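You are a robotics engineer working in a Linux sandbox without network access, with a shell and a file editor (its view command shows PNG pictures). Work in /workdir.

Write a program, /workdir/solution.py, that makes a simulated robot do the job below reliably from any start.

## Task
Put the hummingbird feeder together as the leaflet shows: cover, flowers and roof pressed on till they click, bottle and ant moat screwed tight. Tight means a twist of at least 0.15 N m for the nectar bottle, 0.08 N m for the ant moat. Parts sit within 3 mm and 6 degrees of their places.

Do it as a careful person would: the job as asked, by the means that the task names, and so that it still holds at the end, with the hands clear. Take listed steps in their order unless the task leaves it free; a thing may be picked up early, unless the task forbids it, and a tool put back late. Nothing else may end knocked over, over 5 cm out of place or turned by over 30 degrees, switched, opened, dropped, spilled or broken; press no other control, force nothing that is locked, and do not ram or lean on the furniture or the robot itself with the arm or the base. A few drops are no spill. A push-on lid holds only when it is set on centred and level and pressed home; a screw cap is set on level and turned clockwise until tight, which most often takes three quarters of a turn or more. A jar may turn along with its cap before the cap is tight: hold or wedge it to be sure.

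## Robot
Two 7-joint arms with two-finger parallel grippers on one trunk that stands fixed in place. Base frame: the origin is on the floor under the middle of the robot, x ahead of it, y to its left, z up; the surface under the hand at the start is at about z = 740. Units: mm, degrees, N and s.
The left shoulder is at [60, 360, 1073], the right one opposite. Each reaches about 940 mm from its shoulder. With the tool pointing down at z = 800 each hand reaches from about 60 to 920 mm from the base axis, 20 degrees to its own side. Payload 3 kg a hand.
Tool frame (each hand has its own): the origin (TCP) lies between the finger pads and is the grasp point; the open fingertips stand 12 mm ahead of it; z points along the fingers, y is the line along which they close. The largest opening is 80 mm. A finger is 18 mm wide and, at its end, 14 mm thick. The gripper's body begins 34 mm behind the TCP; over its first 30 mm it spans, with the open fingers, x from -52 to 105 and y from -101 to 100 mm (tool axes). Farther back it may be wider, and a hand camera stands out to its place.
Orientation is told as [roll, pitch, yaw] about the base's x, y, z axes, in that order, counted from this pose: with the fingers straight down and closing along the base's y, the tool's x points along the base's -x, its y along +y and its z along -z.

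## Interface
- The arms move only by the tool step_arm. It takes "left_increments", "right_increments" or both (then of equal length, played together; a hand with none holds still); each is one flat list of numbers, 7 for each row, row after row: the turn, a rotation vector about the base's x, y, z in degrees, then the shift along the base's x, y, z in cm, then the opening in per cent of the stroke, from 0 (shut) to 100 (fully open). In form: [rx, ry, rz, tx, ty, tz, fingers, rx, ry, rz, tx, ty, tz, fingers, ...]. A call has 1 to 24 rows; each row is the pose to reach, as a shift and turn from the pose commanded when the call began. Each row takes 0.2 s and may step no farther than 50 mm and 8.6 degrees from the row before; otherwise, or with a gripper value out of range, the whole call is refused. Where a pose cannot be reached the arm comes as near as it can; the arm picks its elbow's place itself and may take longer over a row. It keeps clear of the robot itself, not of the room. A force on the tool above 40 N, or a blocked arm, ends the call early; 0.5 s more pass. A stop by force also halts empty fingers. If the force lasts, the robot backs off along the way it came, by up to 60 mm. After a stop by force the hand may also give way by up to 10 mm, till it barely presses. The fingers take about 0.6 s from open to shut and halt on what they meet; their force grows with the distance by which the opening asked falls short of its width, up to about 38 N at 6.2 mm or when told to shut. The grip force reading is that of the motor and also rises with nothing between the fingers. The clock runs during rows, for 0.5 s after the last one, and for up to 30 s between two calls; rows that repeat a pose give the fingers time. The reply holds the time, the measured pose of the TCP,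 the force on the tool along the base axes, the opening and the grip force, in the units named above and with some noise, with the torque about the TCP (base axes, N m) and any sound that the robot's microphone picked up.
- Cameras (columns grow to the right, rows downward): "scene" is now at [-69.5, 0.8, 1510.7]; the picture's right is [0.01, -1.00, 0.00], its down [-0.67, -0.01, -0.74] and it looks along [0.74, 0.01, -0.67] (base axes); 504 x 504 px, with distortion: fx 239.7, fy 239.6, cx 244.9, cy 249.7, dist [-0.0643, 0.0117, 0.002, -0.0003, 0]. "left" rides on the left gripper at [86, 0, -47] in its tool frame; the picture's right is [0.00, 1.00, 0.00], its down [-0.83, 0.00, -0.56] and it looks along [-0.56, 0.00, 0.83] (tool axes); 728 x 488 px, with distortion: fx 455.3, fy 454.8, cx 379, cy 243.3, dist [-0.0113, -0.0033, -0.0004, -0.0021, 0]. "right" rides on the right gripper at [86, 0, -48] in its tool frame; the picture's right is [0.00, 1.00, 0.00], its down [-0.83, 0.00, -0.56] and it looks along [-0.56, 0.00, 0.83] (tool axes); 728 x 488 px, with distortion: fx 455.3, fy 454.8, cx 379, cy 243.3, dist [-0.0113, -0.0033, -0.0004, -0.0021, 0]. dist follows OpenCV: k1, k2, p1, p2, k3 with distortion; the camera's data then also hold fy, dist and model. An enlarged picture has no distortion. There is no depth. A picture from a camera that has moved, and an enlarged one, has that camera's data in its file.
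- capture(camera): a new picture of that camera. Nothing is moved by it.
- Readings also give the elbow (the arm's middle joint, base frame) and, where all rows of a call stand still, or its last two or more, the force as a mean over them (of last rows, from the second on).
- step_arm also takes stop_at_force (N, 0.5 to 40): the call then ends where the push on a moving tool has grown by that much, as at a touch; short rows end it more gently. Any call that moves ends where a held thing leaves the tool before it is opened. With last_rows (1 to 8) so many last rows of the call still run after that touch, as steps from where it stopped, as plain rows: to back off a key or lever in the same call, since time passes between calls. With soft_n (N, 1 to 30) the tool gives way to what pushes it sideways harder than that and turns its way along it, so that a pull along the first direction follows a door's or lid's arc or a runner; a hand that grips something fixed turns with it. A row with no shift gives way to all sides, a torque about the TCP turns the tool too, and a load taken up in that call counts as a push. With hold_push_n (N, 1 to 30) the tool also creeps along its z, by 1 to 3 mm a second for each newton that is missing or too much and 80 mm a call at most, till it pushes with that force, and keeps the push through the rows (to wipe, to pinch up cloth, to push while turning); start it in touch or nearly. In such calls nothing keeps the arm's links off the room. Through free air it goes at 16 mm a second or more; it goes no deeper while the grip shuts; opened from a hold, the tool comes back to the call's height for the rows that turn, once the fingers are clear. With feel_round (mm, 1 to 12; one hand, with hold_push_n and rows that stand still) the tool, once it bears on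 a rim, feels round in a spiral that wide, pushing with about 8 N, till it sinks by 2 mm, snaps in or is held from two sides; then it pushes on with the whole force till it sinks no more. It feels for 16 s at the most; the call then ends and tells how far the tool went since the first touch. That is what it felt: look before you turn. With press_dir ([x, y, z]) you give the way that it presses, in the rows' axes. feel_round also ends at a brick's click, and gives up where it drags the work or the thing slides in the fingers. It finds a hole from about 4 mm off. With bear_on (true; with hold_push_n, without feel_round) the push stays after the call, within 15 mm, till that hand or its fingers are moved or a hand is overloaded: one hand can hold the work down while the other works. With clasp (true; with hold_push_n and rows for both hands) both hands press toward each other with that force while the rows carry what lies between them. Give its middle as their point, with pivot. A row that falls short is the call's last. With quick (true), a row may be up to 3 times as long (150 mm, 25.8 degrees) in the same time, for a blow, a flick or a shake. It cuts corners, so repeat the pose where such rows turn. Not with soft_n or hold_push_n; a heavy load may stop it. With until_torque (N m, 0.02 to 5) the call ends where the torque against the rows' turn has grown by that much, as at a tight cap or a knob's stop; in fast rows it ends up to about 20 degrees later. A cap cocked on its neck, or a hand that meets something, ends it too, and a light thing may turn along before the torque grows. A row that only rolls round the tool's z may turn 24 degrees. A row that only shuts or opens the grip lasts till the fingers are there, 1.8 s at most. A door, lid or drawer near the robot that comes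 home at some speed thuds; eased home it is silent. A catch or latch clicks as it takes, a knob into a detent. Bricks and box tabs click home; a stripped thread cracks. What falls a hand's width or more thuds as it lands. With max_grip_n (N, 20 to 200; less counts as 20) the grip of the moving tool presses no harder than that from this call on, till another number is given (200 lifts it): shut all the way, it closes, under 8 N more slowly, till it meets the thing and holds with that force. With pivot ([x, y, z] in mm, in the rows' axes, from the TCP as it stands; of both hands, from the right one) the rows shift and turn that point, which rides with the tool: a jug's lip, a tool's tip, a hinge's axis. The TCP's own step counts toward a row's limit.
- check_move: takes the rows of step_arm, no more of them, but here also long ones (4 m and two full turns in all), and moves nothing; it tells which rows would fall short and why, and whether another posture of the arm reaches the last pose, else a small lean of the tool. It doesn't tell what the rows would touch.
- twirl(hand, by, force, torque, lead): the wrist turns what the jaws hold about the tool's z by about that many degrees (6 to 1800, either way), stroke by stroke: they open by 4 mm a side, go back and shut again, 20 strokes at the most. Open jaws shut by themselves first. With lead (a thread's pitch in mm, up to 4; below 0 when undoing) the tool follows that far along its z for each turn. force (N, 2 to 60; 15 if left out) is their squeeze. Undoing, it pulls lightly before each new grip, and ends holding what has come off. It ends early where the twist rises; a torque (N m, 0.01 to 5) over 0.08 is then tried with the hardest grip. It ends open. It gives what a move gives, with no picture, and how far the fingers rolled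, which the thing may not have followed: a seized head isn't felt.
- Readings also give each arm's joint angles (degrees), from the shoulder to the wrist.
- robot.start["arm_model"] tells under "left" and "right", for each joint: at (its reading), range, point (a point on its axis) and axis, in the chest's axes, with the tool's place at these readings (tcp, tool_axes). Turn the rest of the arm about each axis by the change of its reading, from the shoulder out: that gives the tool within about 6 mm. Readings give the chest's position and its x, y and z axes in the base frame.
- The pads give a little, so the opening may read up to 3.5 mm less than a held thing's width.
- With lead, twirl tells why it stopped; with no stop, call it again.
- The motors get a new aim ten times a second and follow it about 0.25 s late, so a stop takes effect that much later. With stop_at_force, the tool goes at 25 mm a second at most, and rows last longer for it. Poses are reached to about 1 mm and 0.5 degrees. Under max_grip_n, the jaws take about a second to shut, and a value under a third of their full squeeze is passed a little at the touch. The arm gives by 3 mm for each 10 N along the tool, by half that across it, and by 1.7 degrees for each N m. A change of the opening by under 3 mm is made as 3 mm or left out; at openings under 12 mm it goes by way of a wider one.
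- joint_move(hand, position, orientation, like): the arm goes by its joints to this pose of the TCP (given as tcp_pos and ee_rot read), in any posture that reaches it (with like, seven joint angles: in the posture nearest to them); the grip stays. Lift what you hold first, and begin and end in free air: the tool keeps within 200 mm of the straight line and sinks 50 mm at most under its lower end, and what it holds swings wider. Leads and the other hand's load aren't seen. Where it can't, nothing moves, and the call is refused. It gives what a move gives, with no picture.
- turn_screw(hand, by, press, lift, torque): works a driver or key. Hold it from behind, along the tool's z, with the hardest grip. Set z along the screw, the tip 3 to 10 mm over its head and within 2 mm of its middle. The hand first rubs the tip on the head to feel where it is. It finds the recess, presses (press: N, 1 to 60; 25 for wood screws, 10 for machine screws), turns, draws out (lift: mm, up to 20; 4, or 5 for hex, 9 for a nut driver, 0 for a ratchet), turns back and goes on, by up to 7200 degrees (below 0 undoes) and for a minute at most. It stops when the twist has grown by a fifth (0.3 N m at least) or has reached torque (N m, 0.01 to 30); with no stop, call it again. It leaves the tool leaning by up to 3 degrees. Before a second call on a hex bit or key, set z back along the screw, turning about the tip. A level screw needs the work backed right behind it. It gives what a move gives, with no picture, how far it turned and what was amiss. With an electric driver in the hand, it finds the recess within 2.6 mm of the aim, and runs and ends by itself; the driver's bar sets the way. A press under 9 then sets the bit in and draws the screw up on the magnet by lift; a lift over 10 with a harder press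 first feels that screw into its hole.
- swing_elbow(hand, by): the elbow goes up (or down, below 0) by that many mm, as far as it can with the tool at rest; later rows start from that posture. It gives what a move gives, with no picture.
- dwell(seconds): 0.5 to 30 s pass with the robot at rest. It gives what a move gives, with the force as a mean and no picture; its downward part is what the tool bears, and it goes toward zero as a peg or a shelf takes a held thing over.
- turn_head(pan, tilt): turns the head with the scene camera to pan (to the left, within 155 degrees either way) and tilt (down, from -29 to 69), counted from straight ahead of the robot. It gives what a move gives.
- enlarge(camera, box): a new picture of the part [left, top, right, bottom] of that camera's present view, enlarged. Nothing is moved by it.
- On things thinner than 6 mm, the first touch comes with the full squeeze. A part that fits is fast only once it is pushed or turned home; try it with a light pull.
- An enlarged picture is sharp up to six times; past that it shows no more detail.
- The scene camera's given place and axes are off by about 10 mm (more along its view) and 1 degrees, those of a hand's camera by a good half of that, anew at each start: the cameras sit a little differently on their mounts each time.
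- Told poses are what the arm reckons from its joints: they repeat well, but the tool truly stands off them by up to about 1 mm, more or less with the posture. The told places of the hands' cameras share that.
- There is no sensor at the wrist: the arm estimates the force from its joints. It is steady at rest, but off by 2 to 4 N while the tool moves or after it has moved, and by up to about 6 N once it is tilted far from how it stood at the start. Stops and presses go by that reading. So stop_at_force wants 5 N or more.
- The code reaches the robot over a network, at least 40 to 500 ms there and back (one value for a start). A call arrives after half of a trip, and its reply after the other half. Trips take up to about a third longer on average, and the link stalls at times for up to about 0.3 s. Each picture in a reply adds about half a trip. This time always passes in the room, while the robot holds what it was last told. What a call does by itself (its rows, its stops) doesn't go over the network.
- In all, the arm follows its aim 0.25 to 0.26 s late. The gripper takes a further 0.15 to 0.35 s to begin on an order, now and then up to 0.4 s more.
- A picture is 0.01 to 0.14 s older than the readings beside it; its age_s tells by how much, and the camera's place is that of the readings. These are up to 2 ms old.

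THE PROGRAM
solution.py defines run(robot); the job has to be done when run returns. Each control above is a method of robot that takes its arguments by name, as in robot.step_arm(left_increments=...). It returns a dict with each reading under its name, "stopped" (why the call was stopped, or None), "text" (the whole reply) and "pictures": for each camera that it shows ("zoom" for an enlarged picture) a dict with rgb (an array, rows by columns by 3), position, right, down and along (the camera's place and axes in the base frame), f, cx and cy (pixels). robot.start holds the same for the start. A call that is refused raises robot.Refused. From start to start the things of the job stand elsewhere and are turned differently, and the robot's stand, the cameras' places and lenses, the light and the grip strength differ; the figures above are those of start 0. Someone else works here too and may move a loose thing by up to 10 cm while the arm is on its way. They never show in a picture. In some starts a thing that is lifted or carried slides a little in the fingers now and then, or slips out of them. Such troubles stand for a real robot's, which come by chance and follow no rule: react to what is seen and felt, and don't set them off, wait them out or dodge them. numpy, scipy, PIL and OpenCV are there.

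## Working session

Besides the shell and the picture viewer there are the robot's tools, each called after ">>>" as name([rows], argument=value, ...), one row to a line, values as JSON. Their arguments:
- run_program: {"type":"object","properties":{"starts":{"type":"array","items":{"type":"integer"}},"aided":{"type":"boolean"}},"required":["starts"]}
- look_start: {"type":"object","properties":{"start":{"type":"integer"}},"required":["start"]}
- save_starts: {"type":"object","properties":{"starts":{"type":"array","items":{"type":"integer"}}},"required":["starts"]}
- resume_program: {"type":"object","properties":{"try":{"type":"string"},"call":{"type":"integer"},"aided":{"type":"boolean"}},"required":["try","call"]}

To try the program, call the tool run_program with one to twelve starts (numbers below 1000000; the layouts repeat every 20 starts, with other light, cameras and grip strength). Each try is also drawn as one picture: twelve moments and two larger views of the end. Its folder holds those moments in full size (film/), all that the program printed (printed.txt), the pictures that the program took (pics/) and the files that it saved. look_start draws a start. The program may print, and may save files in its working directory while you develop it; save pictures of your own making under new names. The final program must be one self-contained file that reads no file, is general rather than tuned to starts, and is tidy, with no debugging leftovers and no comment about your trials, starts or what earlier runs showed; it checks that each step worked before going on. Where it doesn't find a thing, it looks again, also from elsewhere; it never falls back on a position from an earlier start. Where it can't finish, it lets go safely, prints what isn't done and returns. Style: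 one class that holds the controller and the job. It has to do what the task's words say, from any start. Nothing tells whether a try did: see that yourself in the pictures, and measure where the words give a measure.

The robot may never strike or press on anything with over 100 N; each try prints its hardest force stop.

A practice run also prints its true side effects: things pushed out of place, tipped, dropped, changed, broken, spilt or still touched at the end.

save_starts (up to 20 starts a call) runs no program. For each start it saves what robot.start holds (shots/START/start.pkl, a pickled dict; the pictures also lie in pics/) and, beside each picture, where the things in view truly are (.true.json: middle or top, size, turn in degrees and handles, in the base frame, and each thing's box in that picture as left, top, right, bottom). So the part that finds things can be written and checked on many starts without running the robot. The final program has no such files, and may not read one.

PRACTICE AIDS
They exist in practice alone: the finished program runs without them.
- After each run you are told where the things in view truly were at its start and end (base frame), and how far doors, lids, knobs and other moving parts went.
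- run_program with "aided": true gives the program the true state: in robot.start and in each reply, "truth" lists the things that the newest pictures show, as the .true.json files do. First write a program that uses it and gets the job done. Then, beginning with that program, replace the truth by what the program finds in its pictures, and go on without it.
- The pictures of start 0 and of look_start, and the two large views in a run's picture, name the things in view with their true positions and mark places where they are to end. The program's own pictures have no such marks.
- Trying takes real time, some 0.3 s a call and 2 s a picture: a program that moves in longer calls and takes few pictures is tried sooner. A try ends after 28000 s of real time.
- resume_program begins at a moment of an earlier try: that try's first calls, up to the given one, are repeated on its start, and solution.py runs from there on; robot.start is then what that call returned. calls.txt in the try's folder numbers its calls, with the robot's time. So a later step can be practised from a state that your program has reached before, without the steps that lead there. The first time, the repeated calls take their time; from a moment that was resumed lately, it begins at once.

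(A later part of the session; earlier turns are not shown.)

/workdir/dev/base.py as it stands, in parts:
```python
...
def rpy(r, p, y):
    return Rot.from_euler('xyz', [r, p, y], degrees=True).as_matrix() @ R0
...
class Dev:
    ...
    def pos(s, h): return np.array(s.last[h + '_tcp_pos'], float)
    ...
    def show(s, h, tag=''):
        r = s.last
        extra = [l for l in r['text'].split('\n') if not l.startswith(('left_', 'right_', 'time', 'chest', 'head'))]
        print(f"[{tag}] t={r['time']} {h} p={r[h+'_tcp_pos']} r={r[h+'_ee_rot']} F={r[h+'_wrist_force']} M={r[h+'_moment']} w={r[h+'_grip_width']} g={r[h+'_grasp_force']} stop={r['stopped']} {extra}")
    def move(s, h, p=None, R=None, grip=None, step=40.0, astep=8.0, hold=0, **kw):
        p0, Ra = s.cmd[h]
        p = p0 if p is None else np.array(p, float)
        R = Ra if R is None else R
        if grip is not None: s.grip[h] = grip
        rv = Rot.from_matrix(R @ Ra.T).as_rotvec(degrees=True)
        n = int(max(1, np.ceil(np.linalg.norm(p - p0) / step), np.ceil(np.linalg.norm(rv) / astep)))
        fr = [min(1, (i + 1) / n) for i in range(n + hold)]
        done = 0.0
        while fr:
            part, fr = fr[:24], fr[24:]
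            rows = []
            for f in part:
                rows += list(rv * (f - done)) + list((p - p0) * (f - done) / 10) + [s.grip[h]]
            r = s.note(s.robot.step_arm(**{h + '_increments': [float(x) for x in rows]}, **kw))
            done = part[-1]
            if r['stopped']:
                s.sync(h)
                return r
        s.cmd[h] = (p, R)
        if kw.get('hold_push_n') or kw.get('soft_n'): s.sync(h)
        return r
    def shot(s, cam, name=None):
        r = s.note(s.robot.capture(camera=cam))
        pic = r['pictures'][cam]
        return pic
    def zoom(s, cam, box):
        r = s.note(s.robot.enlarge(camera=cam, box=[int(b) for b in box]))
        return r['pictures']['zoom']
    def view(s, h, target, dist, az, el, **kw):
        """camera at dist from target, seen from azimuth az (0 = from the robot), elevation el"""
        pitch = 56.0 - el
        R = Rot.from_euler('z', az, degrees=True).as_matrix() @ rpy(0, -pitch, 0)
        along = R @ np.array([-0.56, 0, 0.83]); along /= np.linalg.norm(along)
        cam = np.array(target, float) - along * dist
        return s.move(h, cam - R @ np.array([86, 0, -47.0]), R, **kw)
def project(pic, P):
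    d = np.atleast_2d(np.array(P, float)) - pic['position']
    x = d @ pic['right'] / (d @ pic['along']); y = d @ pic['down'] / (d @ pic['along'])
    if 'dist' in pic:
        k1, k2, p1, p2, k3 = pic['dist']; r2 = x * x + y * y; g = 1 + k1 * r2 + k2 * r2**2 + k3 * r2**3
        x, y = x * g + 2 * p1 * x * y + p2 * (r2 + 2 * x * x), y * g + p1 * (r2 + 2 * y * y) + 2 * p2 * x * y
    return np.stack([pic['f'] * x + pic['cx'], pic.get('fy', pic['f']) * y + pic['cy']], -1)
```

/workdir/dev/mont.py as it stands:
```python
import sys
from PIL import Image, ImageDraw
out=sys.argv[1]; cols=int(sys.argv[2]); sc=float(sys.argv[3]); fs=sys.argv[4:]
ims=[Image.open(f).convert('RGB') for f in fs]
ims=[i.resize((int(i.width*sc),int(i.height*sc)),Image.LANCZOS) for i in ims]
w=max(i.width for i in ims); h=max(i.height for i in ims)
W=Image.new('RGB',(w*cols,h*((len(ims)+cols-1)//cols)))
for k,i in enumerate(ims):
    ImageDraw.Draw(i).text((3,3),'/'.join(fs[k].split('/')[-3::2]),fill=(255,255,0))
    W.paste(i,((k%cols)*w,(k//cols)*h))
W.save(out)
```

View /workdir/pics/leaf.png

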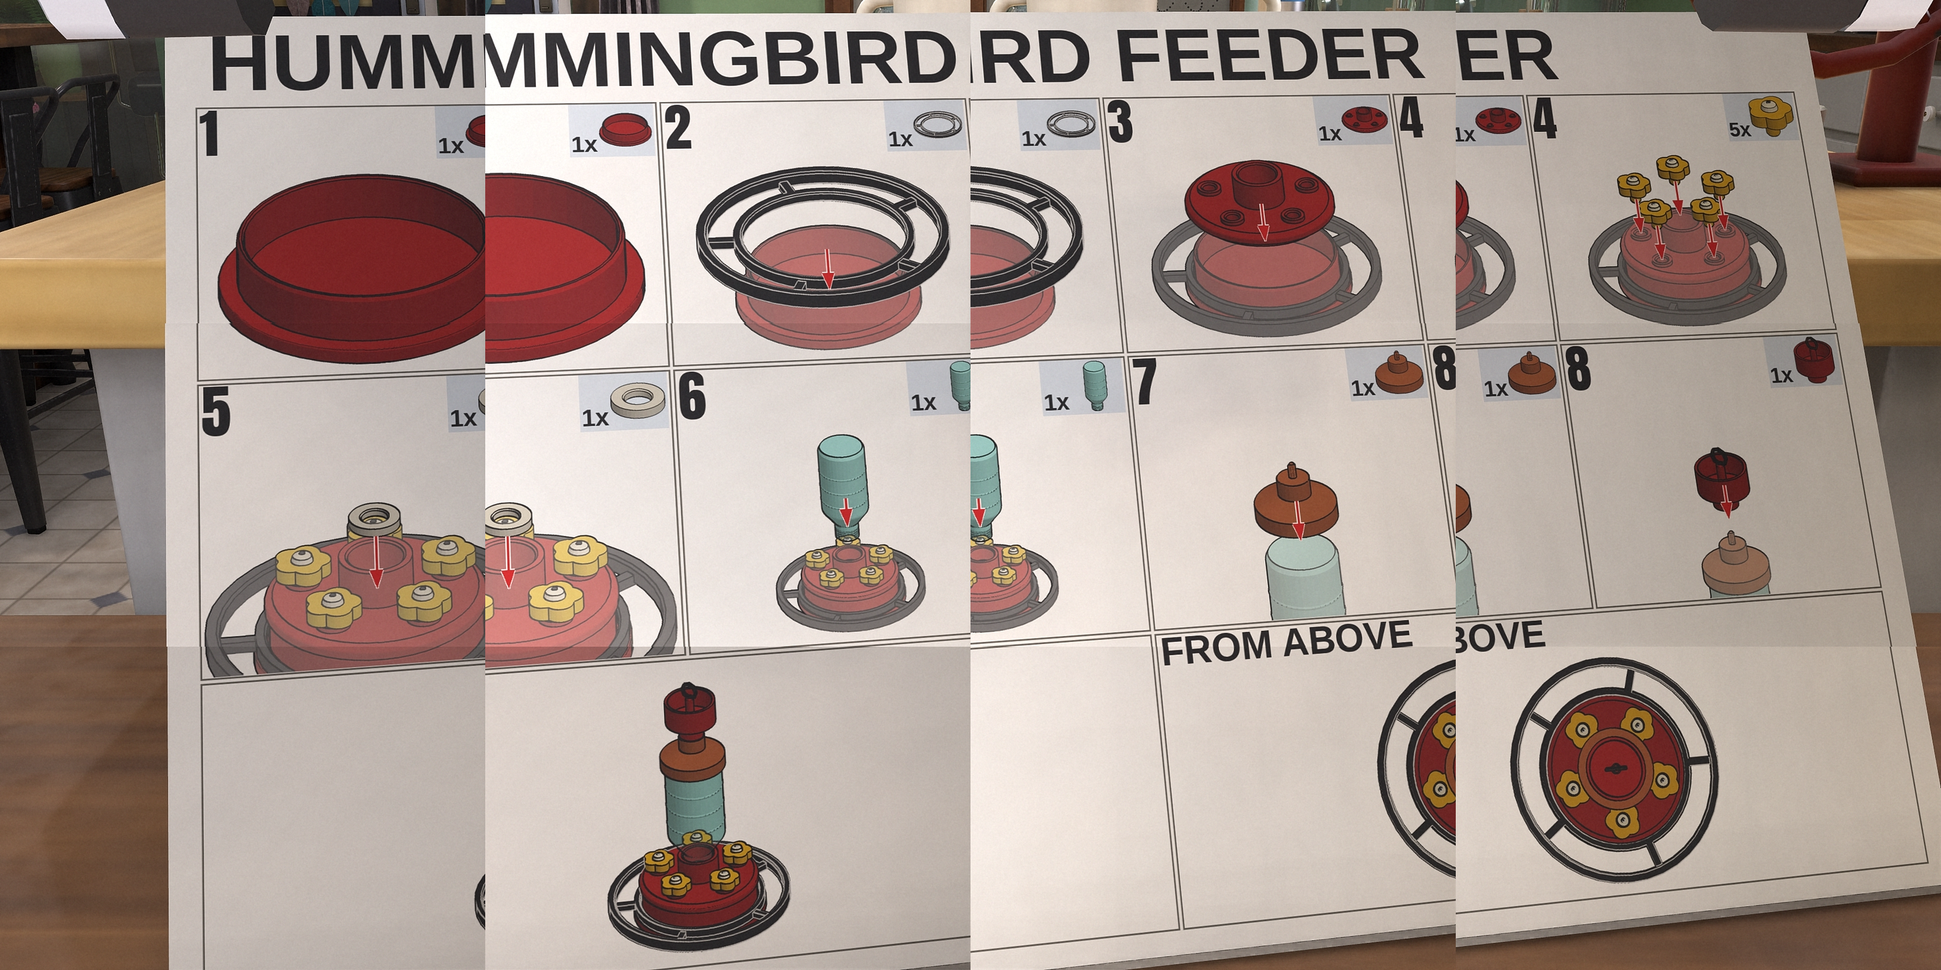

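```bash
cd /workdir; cat > dev/e2.py <<'E'
import json
def run(robot):
    d = Dev(robot)
    T = list(d.tr)
    def look(h, o, name, views):
        c = np.array(o['centre']); rad = max(o['size']) * 0.62
        for dist, az, el in views:
            d.view(h, c, dist, az, el)
            d.show(h, name)
            pic = d.shot(h)
            u = project(pic, c)[0]; r = rad / dist * 455 * 1.1
            r = max(r, 41)
            z = d.zoom(h, [max(0,u[0]-r*1.49), max(0,u[1]-r), min(728,u[0]+r*1.49), min(488,u[1]+r)])
            pickle.dump((pic, z, o), open(f'{name}_{el}.pkl', 'wb'))
    g = lambda n: [o for o in T if n in o['name']]
    look('left', g('basin')[0], 'basin', [(250, 0, 56), (250, 0, 90), (300, 0, 25)])
    d.move('left', d.pos('left') + [0,0,100])
    look('left', g('ring')[0], 'ring', [(280, 0, 56), (280, 0, 90), (330, 0, 25)])
    look('left', g('washer')[0], 'washer', [(200, 0, 56), (200, 0, 90), (260, 0, 25)])
    look('left', g('roof')[0], 'roof', [(220, 0, 56), (220, 0, 90), (300, 0, 20)])
    d.move('left', [500, 400, 1050], rpy(0,0,0))
    look('right', g('cover')[0], 'cover', [(260, 0, 56), (260, 0, 90), (330, 0, 25)])
    look('right', g('bottle')[0], 'bottle', [(280, 0, 56), (280, 0, 90), (350, 0, 20)])
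    look('right', g('moat')[0], 'moat', [(250, 0, 56), (250, 0, 90), (300, 0, 20)])
    for i, o in enumerate(g('flower')[:5]):
        if o['tilt'] or i in (0, 1):
            look('right', o, f'flower{i}', [(230, 0, 56), (250, 0, 90), (260, 0, 22)])
E
cat dev/base.py dev/e2.py > solution.py
```

```text
(no output)
```

>>> run_program(starts=[3], aided=true)

```text
start 3: the program ran to its end; ended at 86 s after 92 calls; force stops 0; side effects: none; picture: runs/005_start3/film.png
truly, at the start (base frame, mm): feeder basin middle [746.0, 196.0, 757.0], turned -112.0 degrees; perch ring middle [734.0, 524.0, 757.0], turned -94.0 degrees; neck washer middle [654.0, 384.0, 754.0], turned -94.0 degrees; feeder cover middle [763.0, -51.0, 762.0], turned -93.0 degrees; feeder flower middle [638.0, -7.0, 759.0], turned -93.0 degrees; feeder flower middle [454.0, -99.0, 752.0], turned 138.0 degrees; feeder flower middle [659.0, -166.0, 755.0], turned -16.0 degrees; feeder flower middle [603.0, -179.0, 756.0], turned -129.0 degrees; feeder flower middle [627.0, -231.0, 759.0], turned -1.0 degrees; nectar bottle middle [772.0, -161.0, 808.0], turned -93.0 degrees; copper roof middle [779.0, 375.0, 769.0], turned -94.0 degrees; ant moat middle [709.0, -228.0, 775.0], turned -93.0 degrees; flower tray middle [714.0, -123.0, 751.0], turned -93.0 degrees
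truly, at the end (base frame, mm): feeder basin middle [746.0, 196.0, 757.0], turned -112.0 degrees; perch ring middle [734.0, 524.0, 757.0], turned -94.0 degrees; neck washer middle [654.0, 384.0, 754.0], turned -94.0 degrees; feeder cover middle [763.0, -51.0, 762.0], turned -93.0 degrees; feeder flower middle [638.0, -7.0, 759.0], turned -93.0 degrees; feeder flower middle [659.0, -166.0, 755.0], turned -16.0 degrees; feeder flower middle [603.0, -179.0, 756.0], turned -129.0 degrees; feeder flower middle [627.0, -231.0, 759.0], turned -1.0 degrees; nectar bottle middle [772.0, -161.0, 808.0], turned -93.0 degrees; copper roof middle [779.0, 375.0, 769.0], turned -94.0 degrees; ant moat middle [709.0, -228.0, 775.0], turned -93.0 degrees; flower tray middle [714.0, -123.0, 751.0], turned -93.0 degrees; perch tray middle [731.0, 479.0, 748.0], turned -94.0 degrees
.8, 0.2] F=[-0.1, -0.2, -1.3] M=[0.03, -0.09, -0.04] w=80.0 g=0.1 stop=None ["right joints allow a turn about the tool's z of: [50.0, -270.0]"]
[moat] t=58.8 right p=[692.0, -228.4, 935.0] r=[0.0, 14.2, 0.2] F=[-0.4, -2.0, 1.0] M=[0.01, -0.02, 0.11] w=80.0 g=0.0 stop=None ["right joints allow a turn about the tool's z of: [90.0, -250.0]"]
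[moat] t=61.4 right p=[462.5, -228.0, 887.4] r=[-0.1, -56.3, 0.0] F=[0.3, -1.9, -2.7] M=[0.1, -0.35, 0.08] w=80.0 g=0.0 stop=None ["right joints allow a turn about the tool's z of: [30.0, -360.0]"]
[flower0] t=64.3 right p=[533.8, -8.9, 900.4] r=[-0.1, -20.1, -0.2] F=[-1.5, -1.5, -0.5] M=[0.07, -0.08, 0.07] w=80.0 g=0.2 stop=None ["right joints allow a turn about the tool's z of: [30.0, -300.0]"]
[flower0] t=66.3 right p=[620.9, -8.9, 919.6] r=[0.0, 14.0, 0.3] F=[-0.5, -0.6, 2.2] M=[0.14, -0.12, -0.07] w=80.0 g=0.1 stop=None ["right joints allow a turn about the tool's z of: [60.0, -270.0]"]
[flower0] t=69.7 right p=[433.0, -7.6, 863.3] r=[0.0, -54.1, 0.0] F=[0.6, -1.8, -2.5] M=[0.01, -0.4, -0.08] w=80.0 g=0.1 stop=None ["right joints allow a turn about the tool's z of: [10.0, -340.0]"]
[flower1] t=71.6 right p=[349.7, -98.7, 893.5] r=[0.2, -20.2, 0.0] F=[-0.7, -0.2, -0.8] M=[-0.02, 0.03, 0.04] w=80.0 g=0.0 stop=None ["right joints allow a turn about the tool's z of: [10.0, -310.0]"]
[flower1] t=73.5 right p=[437.4, -99.2, 912.7] r=[0.2, 14.3, 0.0] F=[0.5, -0.3, 0.8] M=[-0.02, -0.02, 0.16] w=80.0 g=0.0 stop=None ["right joints allow a turn about the tool's z of: [40.0, -290.0]"]
[flower1] t=78.0 right p=[271.3, -100.0, 861.6] r=[0.2, -46.2, -0.1] F=[-0.4, -2.1, -2.0] M=[0.02, -0.31, 0.24] w=80.0 g=0.0 stop=None ['right hand out of reach, approached as far as the arm can: row 9 (row 9: joint 1 at its end (1 is at the shoulder); short by 23.0 mm and 8.0 degrees)', "right joints allow a turn about the tool's z of: [90.0, -260.0]"]
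[flower2] t=80.7 right p=[577.3, -166.6, 901.6] r=[0.0, -12.0, 0.0] F=[-1.6, -1.1, 0.3] M=[0.15, -0.02, -0.03] w=80.0 g=0.0 stop=None ["right joints allow a turn about the tool's z of: [140.0, -240.0]"]
[flower2] t=82.5 right p=[665.0, -166.2, 921.2] r=[0.0, 22.0, 0.2] F=[1.0, -0.9, 0.9] M=[0.06, 0.04, 0.16] w=80.0 g=0.2 stop=None ["right joints allow a turn about the tool's z of: [130.0, -220.0]"]
[flower2] t=86.2 right p=[475.3, -166.9, 864.8] r=[0.0, -46.4, 0.3] F=[-1.5, -1.6, -2.4] M=[-0.03, -0.38, 0.16] w=80.0 g=0.0 stop=None ["right joints allow a turn about the tool's z of: [220.0, -40.0]"]
```

```bash
cd /workdir; cut -c1-330 runs/005_start3/printed.txt | head -20; cd runs/005_start3; python3 ../../dev/mont.py ../../pics/a.png 3 0.85 $(ls pics/*zoom.png | head -12);  python3 ../../dev/mont.py ../../pics/b.png 3 0.7 $(ls pics/*zoom.png | tail -n +13)
```

```text
[basin] t=2.0 left p=[692.4, 196.5, 917.7] r=[0.1, 0.2, 0.0] F=[-0.7, -0.8, -0.8] M=[-0.03, -0.06, -0.05] w=80.0 g=0.2 stop=None ["left joints allow a turn about the tool's z of: [250.0, -110.0]"]
[basin] t=3.8 left p=[757.3, 195.9, 918.7] r=[-0.1, 22.6, -0.1] F=[-0.6, -0.1, -2.9] M=[0.06, 0.05, -0.11] w=80.0 g=0.1 stop=None ['left hand out of reach, approached as far as the arm can: row 4 (row 4: the arm is stretched; short by 14.0 mm and 5.0 degrees)', "left joints allow a turn about the tool's z of: [230.0, -110.0]"]
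[basin] t=7.9 left p=[539.1, 196.8, 885.9] r=[0.0, -42.3, -0.1] F=[-0.7, -2.3, 1.1] M=[0.09, -0.1, 0.35] w=80.0 g=0.0 stop=None ["left joints allow a turn about the tool's z of: [280.0, -120.0]"]
[ring] t=14.9 left p=[629.5, 523.6, 941.1] r=[-0.2, -11.6, 0.0] F=[-0.4, -0.8, 0.1] M=[-0.02, 0.01, 0.08] w=80.0 g=0.0 stop=None ["left joints allow a turn about the tool's z of: [180.0, -180.0]"]
[ring] t=17.7 left p=[746.1, 523.9, 948.0] r=[0.1, 22.8, 0.2] F=[-0.8, -0.4, -1.0] M=[-0.02, -0.07, -0.2] w=80.0 g=0.0 stop=None ["left joints allow a turn about the tool's z of: [190.0, -150.0]"]
[ring] t=20.6 left p=[498.6, 523.7, 898.8] r=[0.1, -42.7, 0.0] F=[0.1, -0.6, 1.1] M=[-0.19, 0.01, 0.26] w=80.0 g=0.1 stop=None ["left joints allow a turn about the tool's z of: [70.0, -260.0]"]
[washer] t=23.4 left p=[594.7, 385.1, 872.1] r=[-0.1, -11.4, 0.0] F=[-0.5, -1.4, 0.1] M=[-0.1, -0.06, 0.07] w=80.0 g=0.1 stop=None ["left joints allow a turn about the tool's z of: [250.0, -170.0]"]
[washer] t=25.5 left p=[665.5, 384.5, 865.6] r=[0.0, 22.7, 0.0] F=[-0.9, 0.6, -1.8] M=[-0.14, 0.04, -0.1] w=80.0 g=0.0 stop=None ["left joints allow a turn about the tool's z of: [210.0, -150.0]"]
[washer] t=29.4 left p=[482.8, 385.0, 866.9] r=[-0.4, -42.5, 0.4] F=[-1.2, -1.7, 2.2] M=[-0.11, 0.05, 0.26] w=80.0 g=0.1 stop=None ["left joints allow a turn about the tool's z of: [150.0, -270.0]"]
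[roof] t=31.9 left p=[708.7, 375.5, 903.0] r=[0.0, -11.3, 0.2] F=[-0.5, -2.0, -0.3] M=[0.08, -0.06, 0.09] w=80.0 g=0.0 stop=None ["left joints allow a turn about the tool's z of: [240.0, -160.0]"]
[roof] t=34.0 left p=[785.2, 375.6, 901.1] r=[0.1, 20.6, 0.2] F=[-0.9, 0.2, -1.2] M=[-0.07, -0.11, -0.23] w=80.0 g=0.1 stop=None ['left hand out of reach, approached as far as the arm can: row 5 (row 5: the arm is stretched; short by 5.0 mm and 2.0 degrees)', "left joints allow a turn about the tool's z of: [200.0, -130.0]"]
[roof] t=37.3 left p=[555.0, 375.9, 883.2] r=[-0.1, -49.7, 0.2] F=[-1.6, -2.0, 0.4] M=[-0.09, -0.21, 0.36] w=80.0 g=0.0 stop=None ["left joints allow a turn about the tool's z of: [140.0, -270.0]"]
[cover] t=41.7 right p=[703.9, -50.8, 930.5] r=[-0.1, 0.1, -0.1] F=[-0.8, -0.6, 0.9] M=[0.16, -0.01, 0.02] w=80.0 g=0.0 stop=None ["right joints allow a turn about the tool's z of: [100.0, -260.0]"]
[cover] t=43.3 right p=[745.7, -51.4, 931.9] r=[0.0, 13.9, 0.1] F=[1.0, -0.1, 1.4] M=[-0.1, 0.05, 0.12] w=80.0 g=0.1 stop=None ['right hand out of reach, approached as far as the arm can: row 3 (row 3: the arm is stretched; short by 20.0 mm and 6.0 degrees)', "right joints allow a turn about the tool's z of: [100.0, -240.0]"]
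[cover] t=47.0 right p=[499.1, -50.8, 903.0] r=[0.5, -50.9, -0.5] F=[0.3, -0.7, -2.4] M=[-0.05, -0.32, -0.15] w=80.0 g=0.1 stop=None ["right joints allow a turn about the tool's z of: [130.0, -350.0]"]
[bottle] t=49.1 right p=[639.6, -161.2, 990.4] r=[0.2, -19.9, 0.1] F=[-0.1, 0.3, -1.8] M=[-0.05, 0.06, -0.07] w=80.0 g=0.1 stop=None ["right joints allow a turn about the tool's z of: [140.0, -240.0]"]
[bottle] t=51.0 right p=[754.9, -160.2, 999.4] r=[0.1, 13.7, 0.3] F=[-0.1, 0.9, 1.8] M=[-0.11, -0.13, 0.13] w=80.0 g=0.1 stop=None ["right joints allow a turn about the tool's z of: [110.0, -230.0]"]
[bottle] t=54.8 right p=[478.1, -160.9, 938.0] r=[-0.2, -56.0, 0.4] F=[0.0, -1.3, -1.9] M=[0.19, -0.47, -0.03] w=80.0 g=0.0 stop=None ["right joints allow a turn about the tool's z of: [30.0, -350.0]"]
[moat] t=56.7 right p=[593.3, -227.9, 932.8] r=[0.0, -19.8, 0.2] F=[-0.1, -0.2, -1.3] M=[0.03, -0.09, -0.04] w=80.0 g=0.1 stop=None ["right joints allow a turn about the tool's z of: [50.0, -270.0]"]
[moat] t=58.8 right p=[692.0, -228.4, 935.0] r=[0.0, 14.2, 0.2] F=[-0.4, -2.0, 1.0] M=[0.01, -0.02, 0.11] w=80.0 g=0.0 stop=None ["right joints allow a turn about the tool's z of: [90.0, -250.0]"]
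```

View /workdir/pics/a.png

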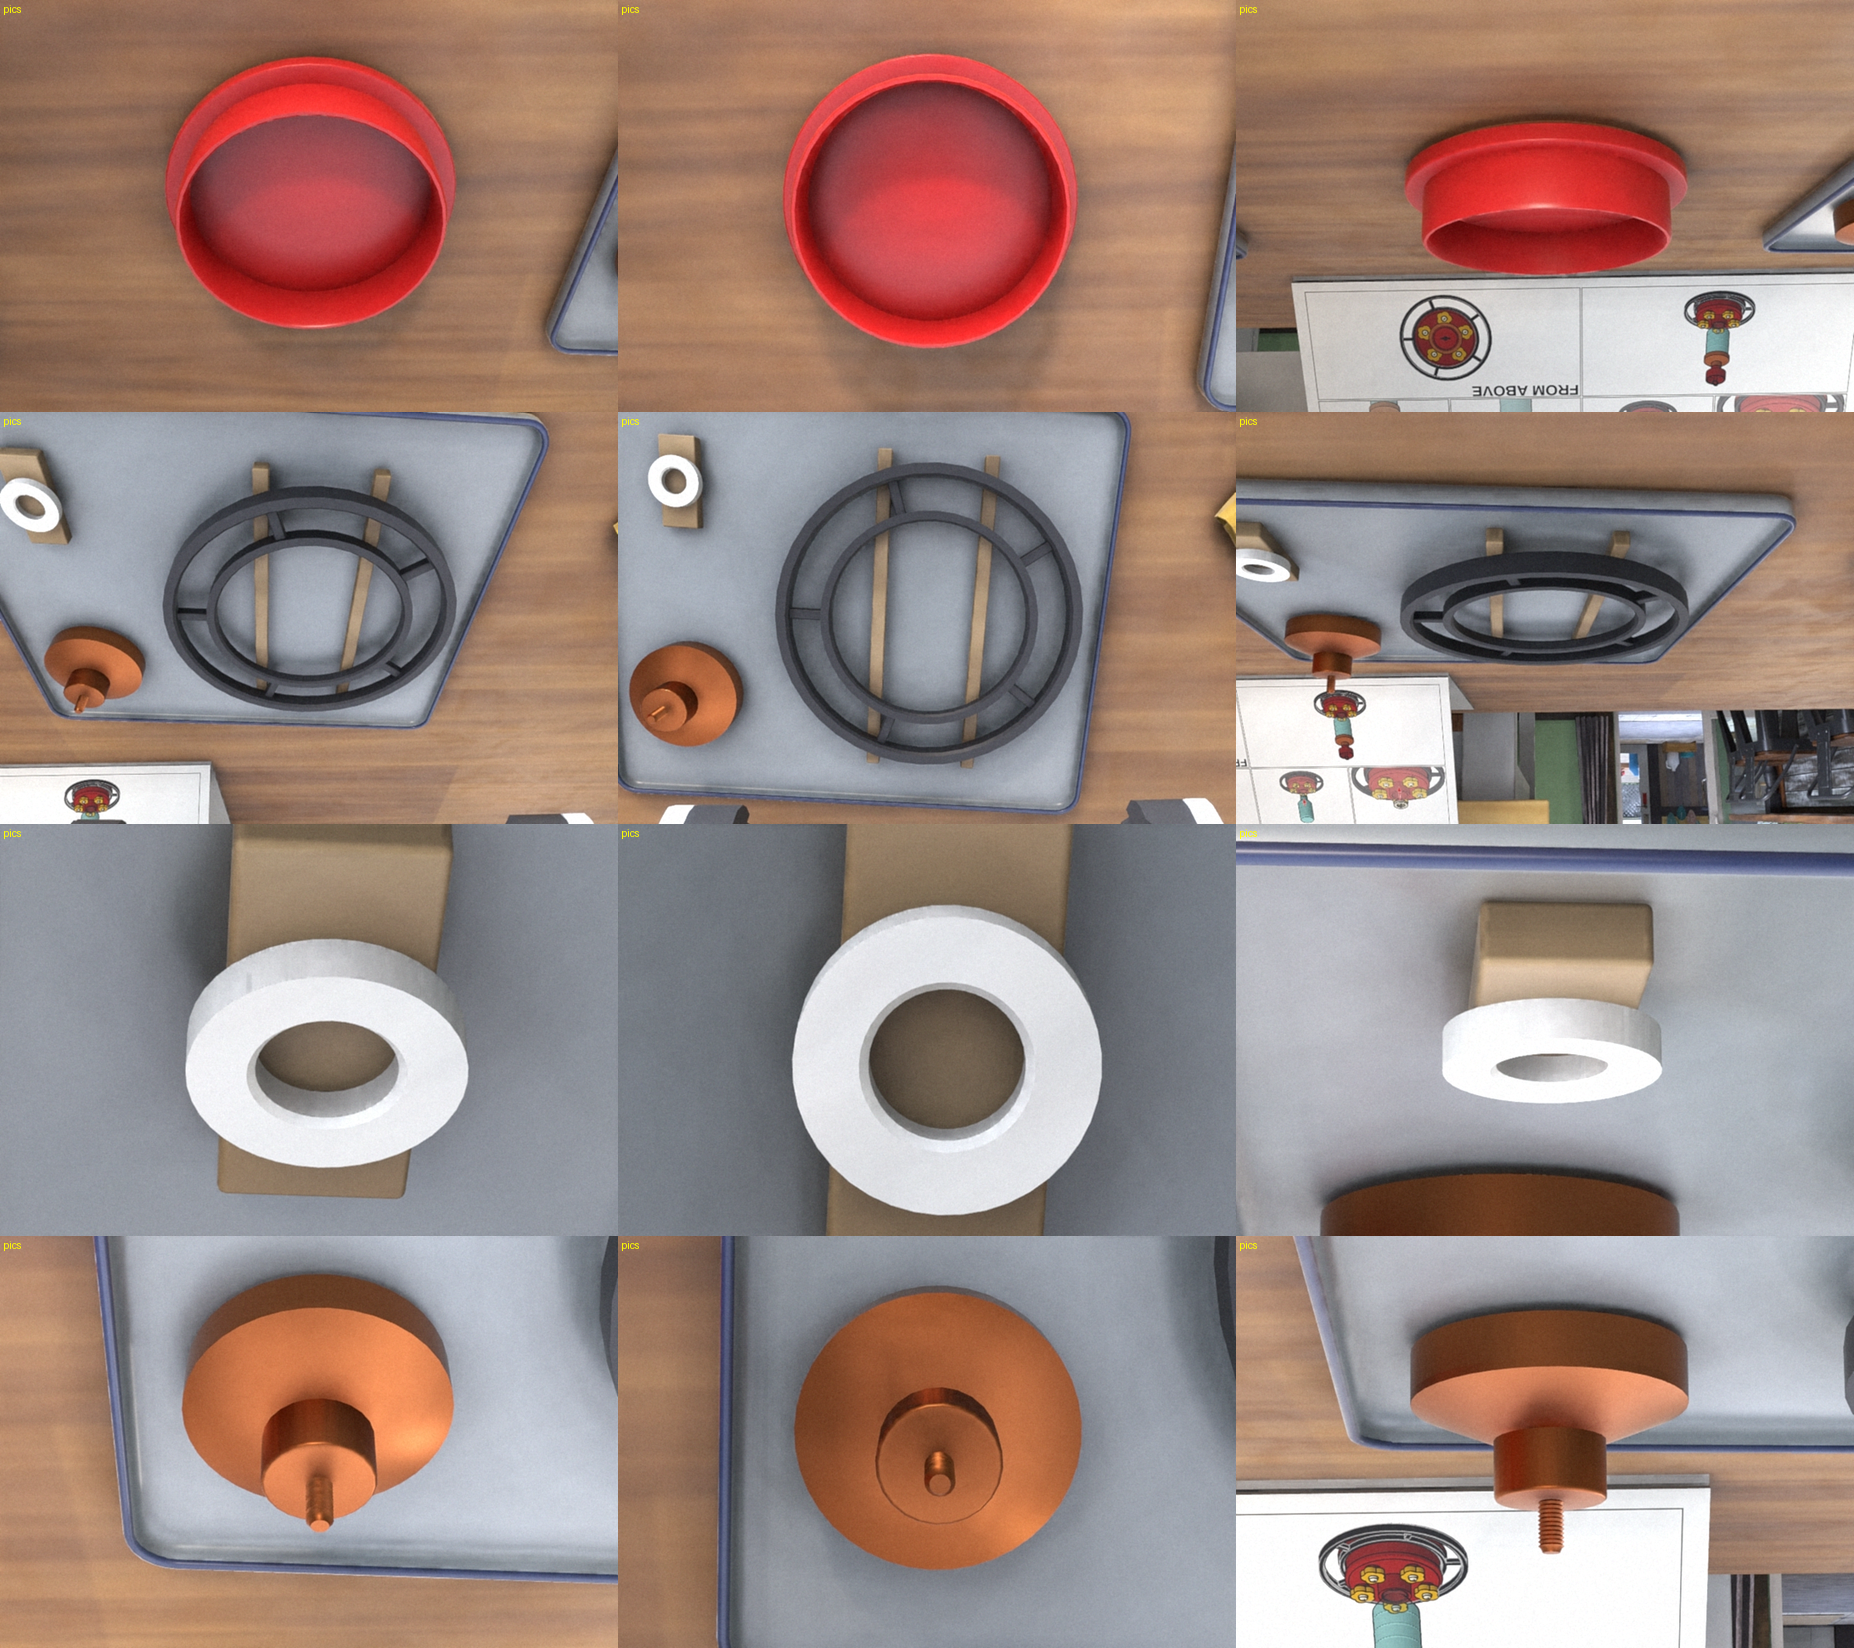

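View /workdir/pics/b.png

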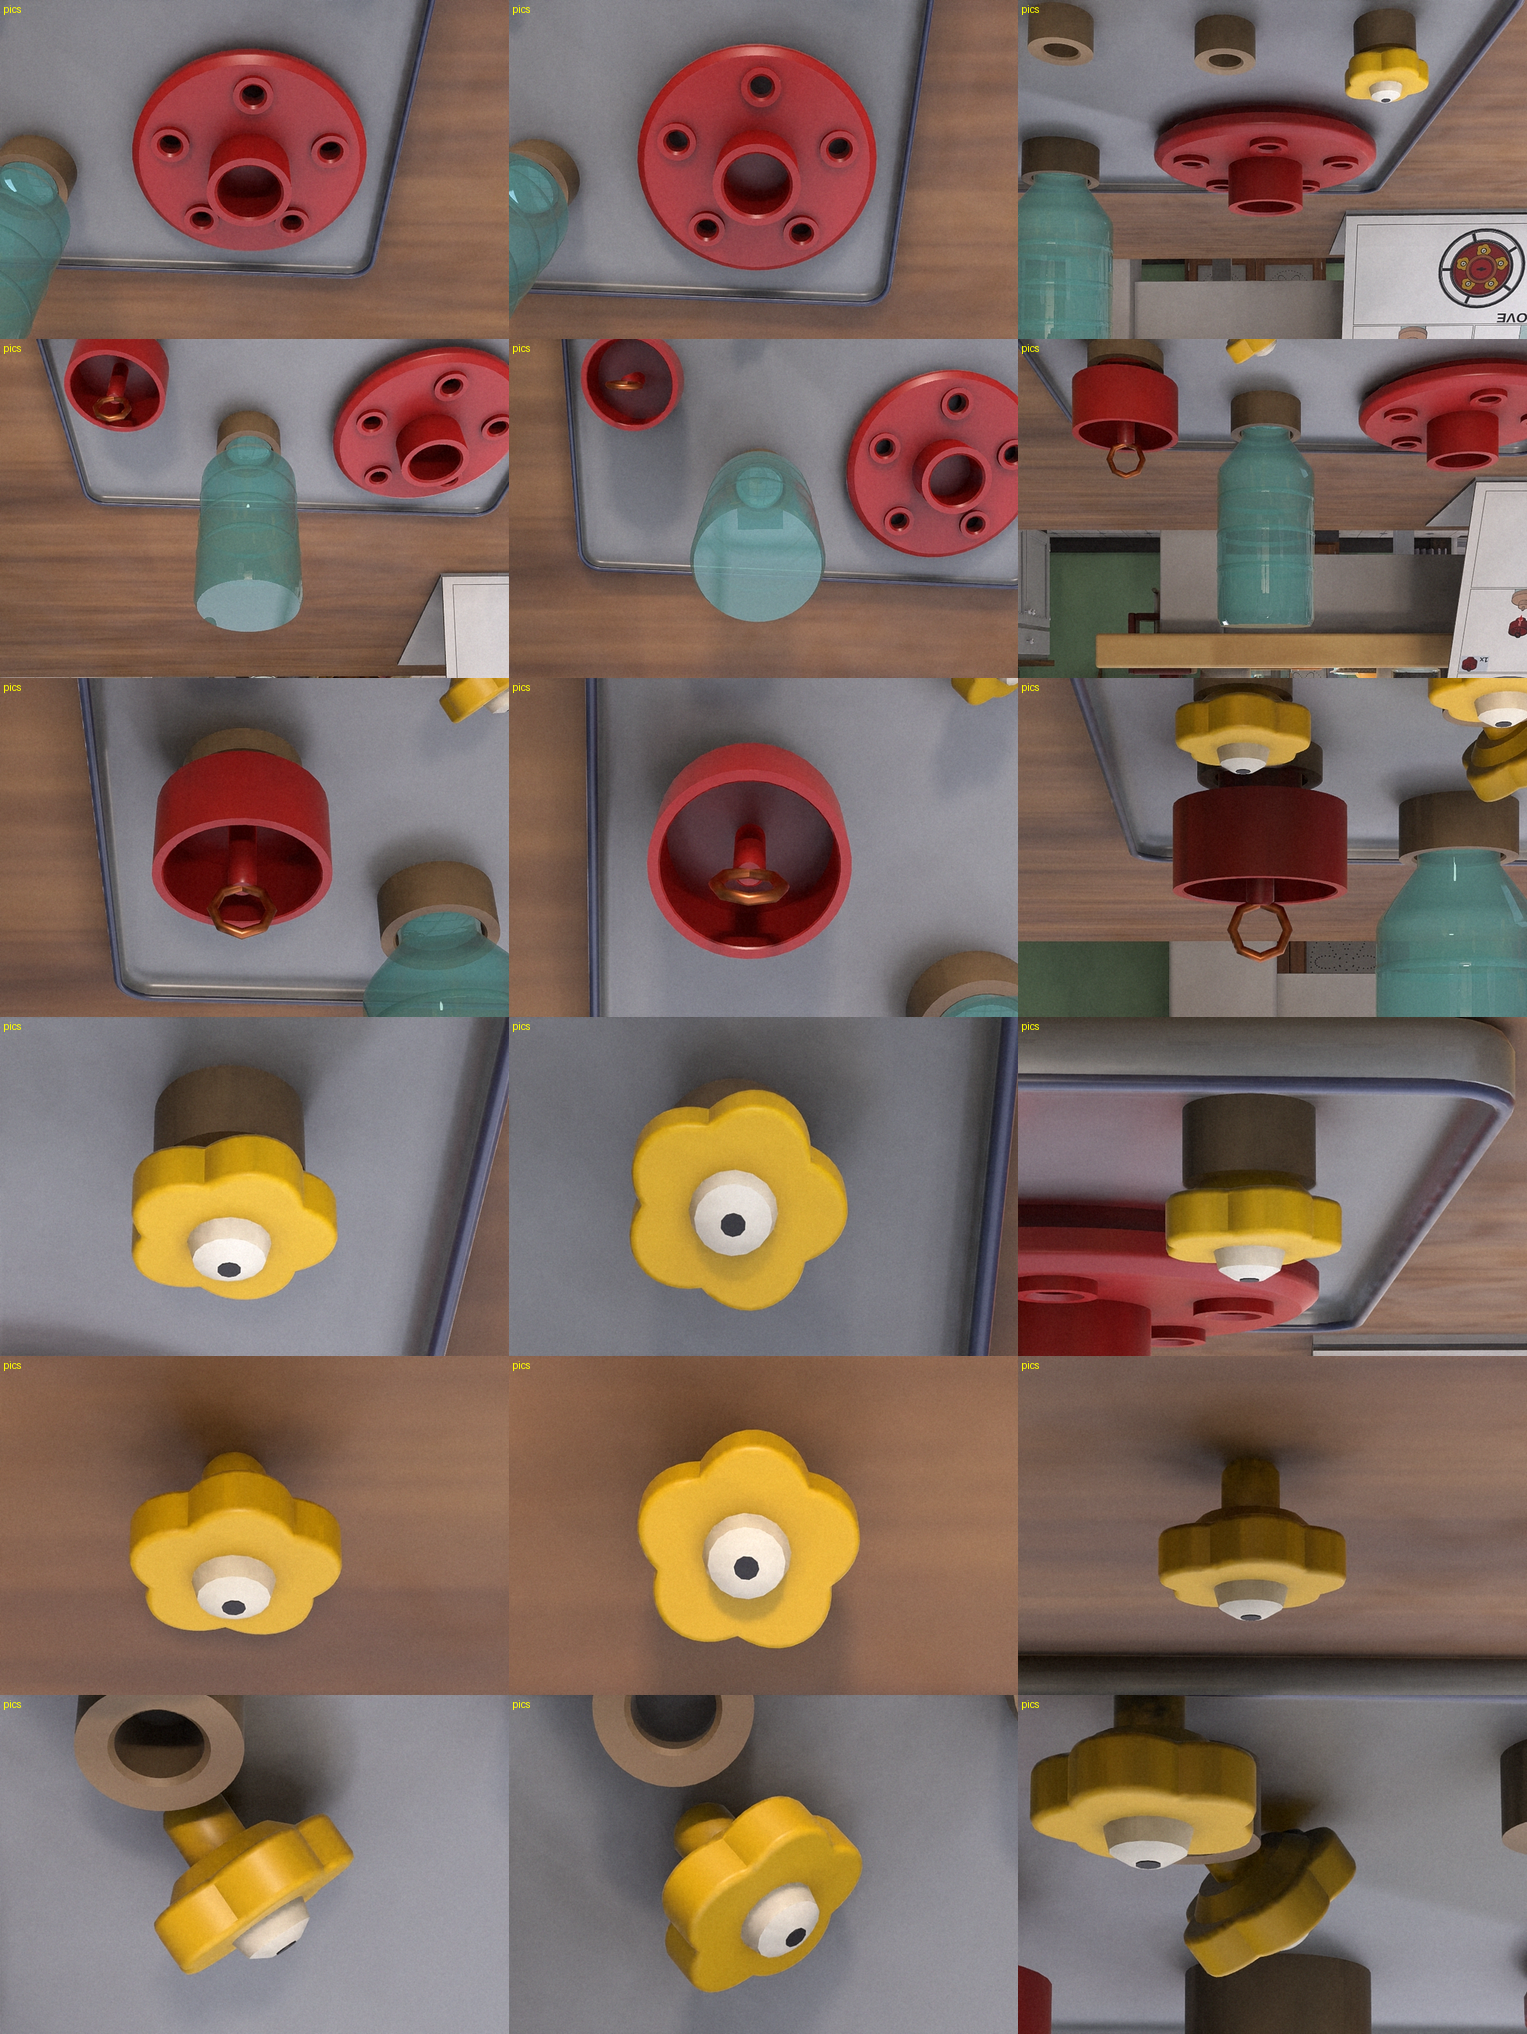

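```bash
cd /workdir; python3 - <<'E'
s=open('dev/base.py').read()
s=s.replace("            if r['stopped']:\n","            if r['stopped'] or 'out of reach' in r['text']:\n")
open('dev/base.py','w').write(s)
E
cat > dev/prof.py <<'E'
import sys; sys.path.insert(0,'/workdir/dev')
from base import *
def warp(z, c, R, z0, z1, ppm):
    v = c[:2]-z['position'][:2]; v/=np.linalg.norm(v); e=np.array([v[1],-v[0],0])
    rs=np.arange(-R,R,1/ppm); zs=np.arange(z1,z0,-1/ppm)
    P=np.array([c[0],c[1],0])+rs[None,:,None]*e+zs[:,None,None]*np.array([0,0,1.])
    u=project(z,P.reshape(-1,3)).reshape(len(zs),len(rs),2).astype(np.float32)
    im=cv2.remap(np.ascontiguousarray(z['rgb']),u[...,0],u[...,1],cv2.INTER_CUBIC)
    im=(255*(im/255.)**0.7).astype(np.uint8)
    ov=im.copy()
    for r in range(-int(R)//5*5,int(R),5):
        x=int((r+R)*ppm); cv2.line(ov,(x,0),(x,im.shape[0]),(0,0,255),1)
        if r%10==0: cv2.putText(im,str(r),(x,12),0,0.4,(0,0,0),1); cv2.putText(ov,str(r),(x,12),0,0.4,(0,0,0),1)
    for zz in range(int(z0)//5*5,int(z1),5):
        y=int((z1-zz)*ppm); cv2.line(ov,(0,y),(im.shape[1],y),(0,0,255),1)
        if zz%10==0: cv2.putText(im,str(zz),(0,y),0,0.4,(0,0,0),1); cv2.putText(ov,str(zz),(0,y),0,0.4,(0,0,0),1)
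    return cv2.addWeighted(im,0.7,ov,0.3,0)
if __name__=='__main__':
    ims=[]
    for n,R,z0,z1,ppm in [('basin_25',75,725,795,6),('cover_25',75,725,795,6),('roof_20',45,735,805,8),('moat_20',45,740,815,8),('bottle_20',45,735,885,5),('flower1_22',22,730,772,14)]:
        pic,z,o=pickle.load(open(f'/workdir/runs/005_start3/{n}.pkl','rb'))
        ims.append(warp(z,np.array(o['centre']),R,z0,z1,ppm))
    W=np.zeros((420+750,1890,3),np.uint8)
    W[:420,:900]=ims[0];W[:420,900:1800]=ims[1]
    W[420:420+560,:720]=ims[2];W[420:420+600,720:1440]=ims[3];W[420:,1440:]=ims[4]
    cv2.imwrite('/workdir/pics/a.png',W[...,::-1]); cv2.imwrite('/workdir/pics/b.png',ims[5][...,::-1])
E
python3 dev/prof.py
```

```text
(no output)
```

View /workdir/pics/a.png

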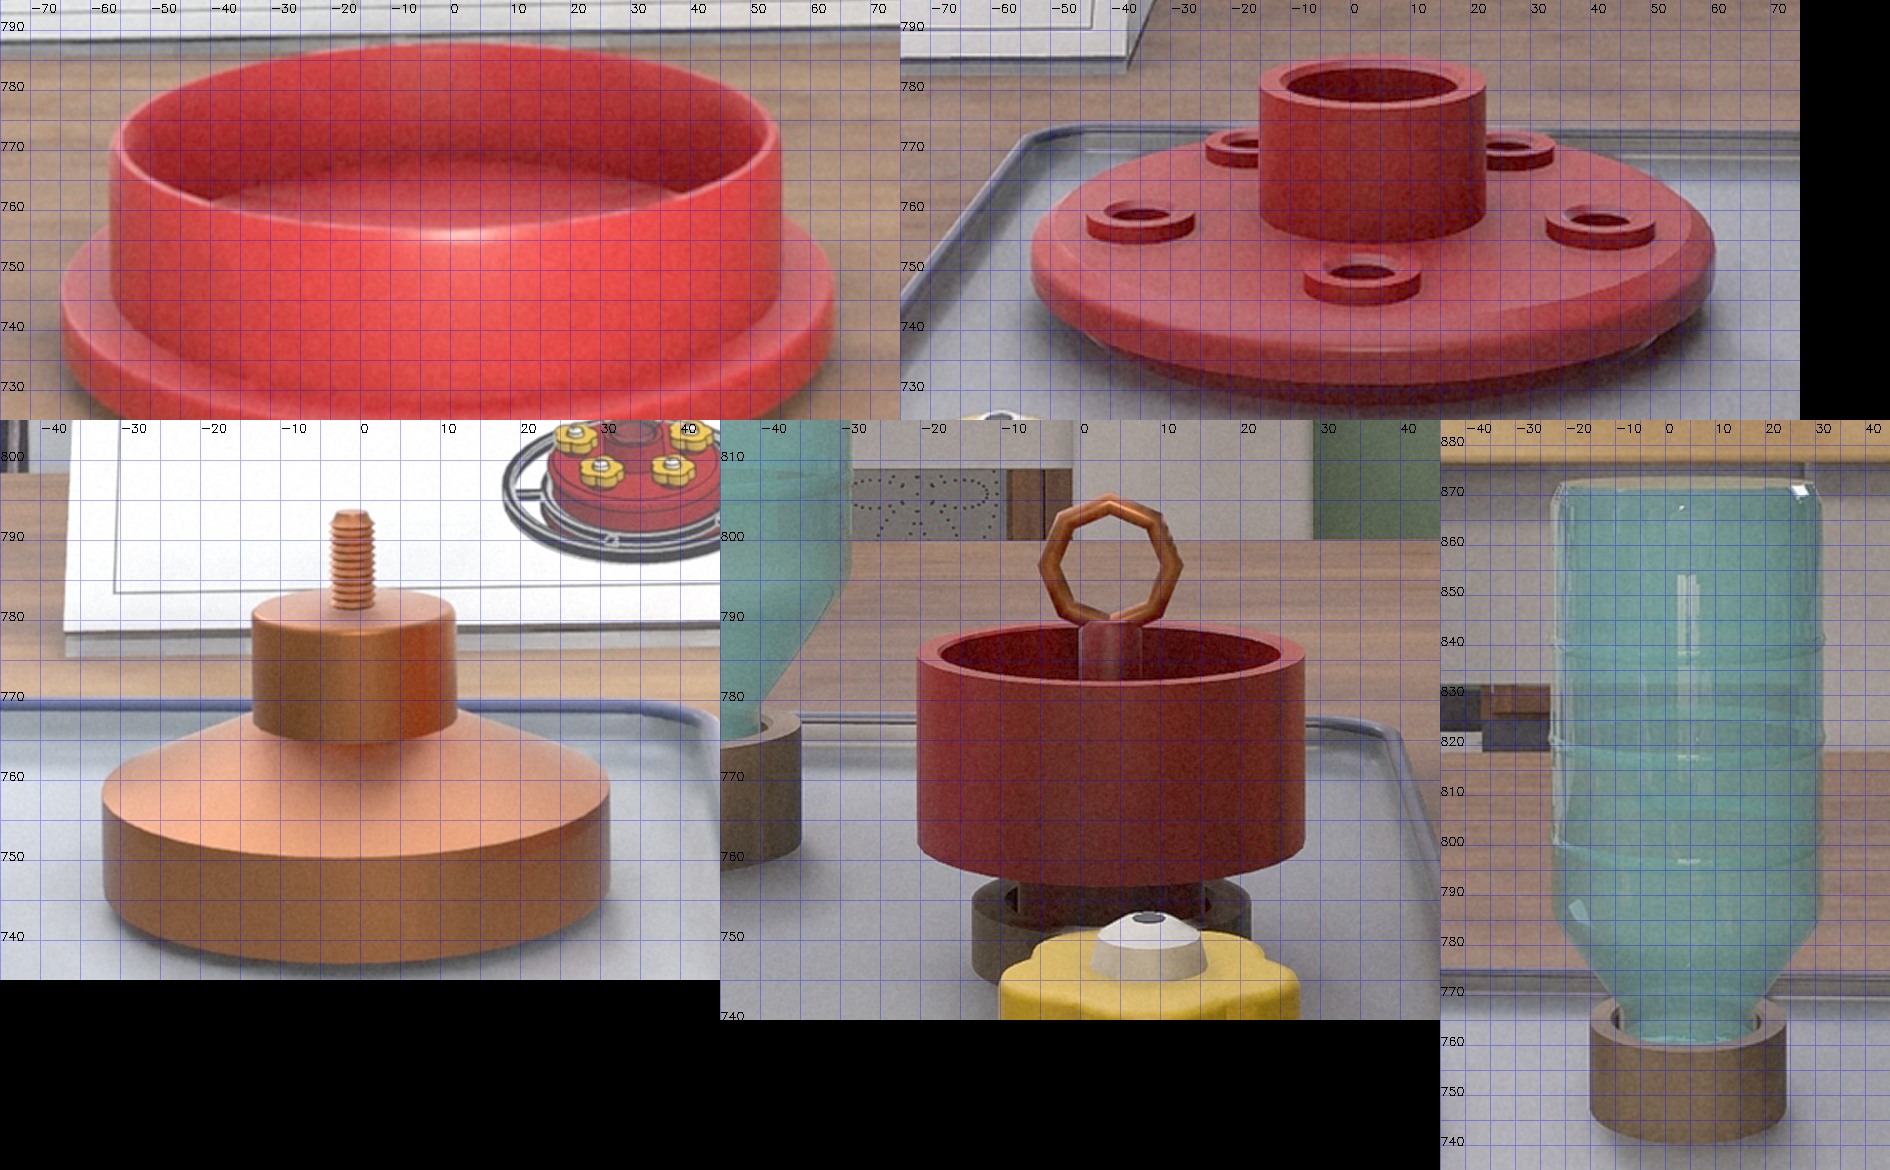

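View /workdir/pics/b.png

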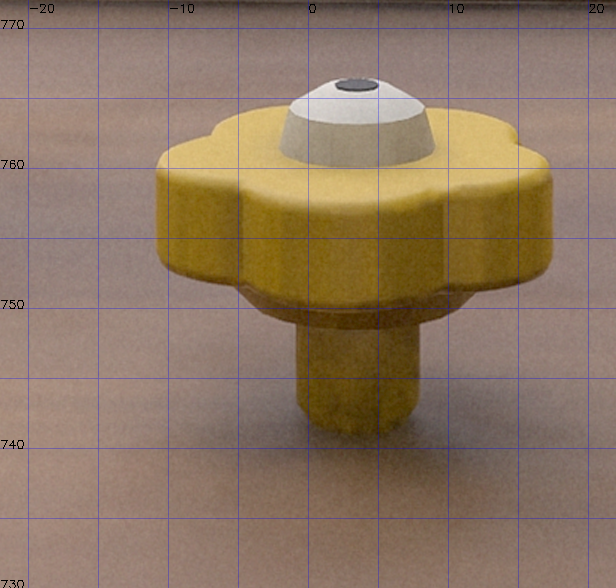

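```bash
cd /workdir; cat > dev/top.py <<'E'
import sys; sys.path.insert(0,'/workdir/dev')
from base import *
def top(z, c, R, h, ppm, g=5):
    rs=np.arange(-R,R,1/ppm)
    P=np.array([c[0],c[1],h])+rs[None,:,None]*np.array([0,-1.,0])+rs[:,None,None]*np.array([-1.,0,0])
    u=project(z,P.reshape(-1,3)).reshape(len(rs),len(rs),2).astype(np.float32)
    im=cv2.remap(np.ascontiguousarray(z['rgb']),u[...,0],u[...,1],cv2.INTER_CUBIC)
    im=(255*(im/255.)**0.7).astype(np.uint8)
    ov=im.copy()
    for r in range(-int(R)//g*g,int(R),g):
        x=int((r+R)*ppm); cv2.line(ov,(x,0),(x,im.shape[0]),(0,0,255),1); cv2.line(ov,(0,x),(im.shape[0],x),(0,0,255),1)
        if r%10==0:
            for q in (im,ov): cv2.putText(q,str(r),(x,12),0,0.4,(0,0,0),1); cv2.putText(q,str(r),(0,x),0,0.4,(0,0,0),1)
    return cv2.addWeighted(im,0.75,ov,0.25,0)
if __name__=='__main__':
    ims=[]
    for n,R,h,ppm in [('ring_90',100,763,4.5),('cover_90',64,762,900/128),('washer_90',20,757,12.5),('flower1_90',20,761,12.5),('basin_90',62.5,774,6.4)]:
        pic,z,o=pickle.load(open(f'/workdir/runs/005_start3/{n}.pkl','rb'))
        ims.append(top(z,np.array(o['centre']),R,h,ppm))
    W=np.zeros((1400,1800,3),np.uint8)
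    W[:900,:900]=ims[0][:900,:900];W[:900,900:1800]=ims[1][:900,:900]
    W[900:,:500]=ims[2];W[900:,500:1000]=ims[3];W[900:,1000:]=ims[4][150:650]
    cv2.imwrite('/workdir/pics/a.png',W[...,::-1])
E
python3 dev/top.py
```

```text
(no output)
```

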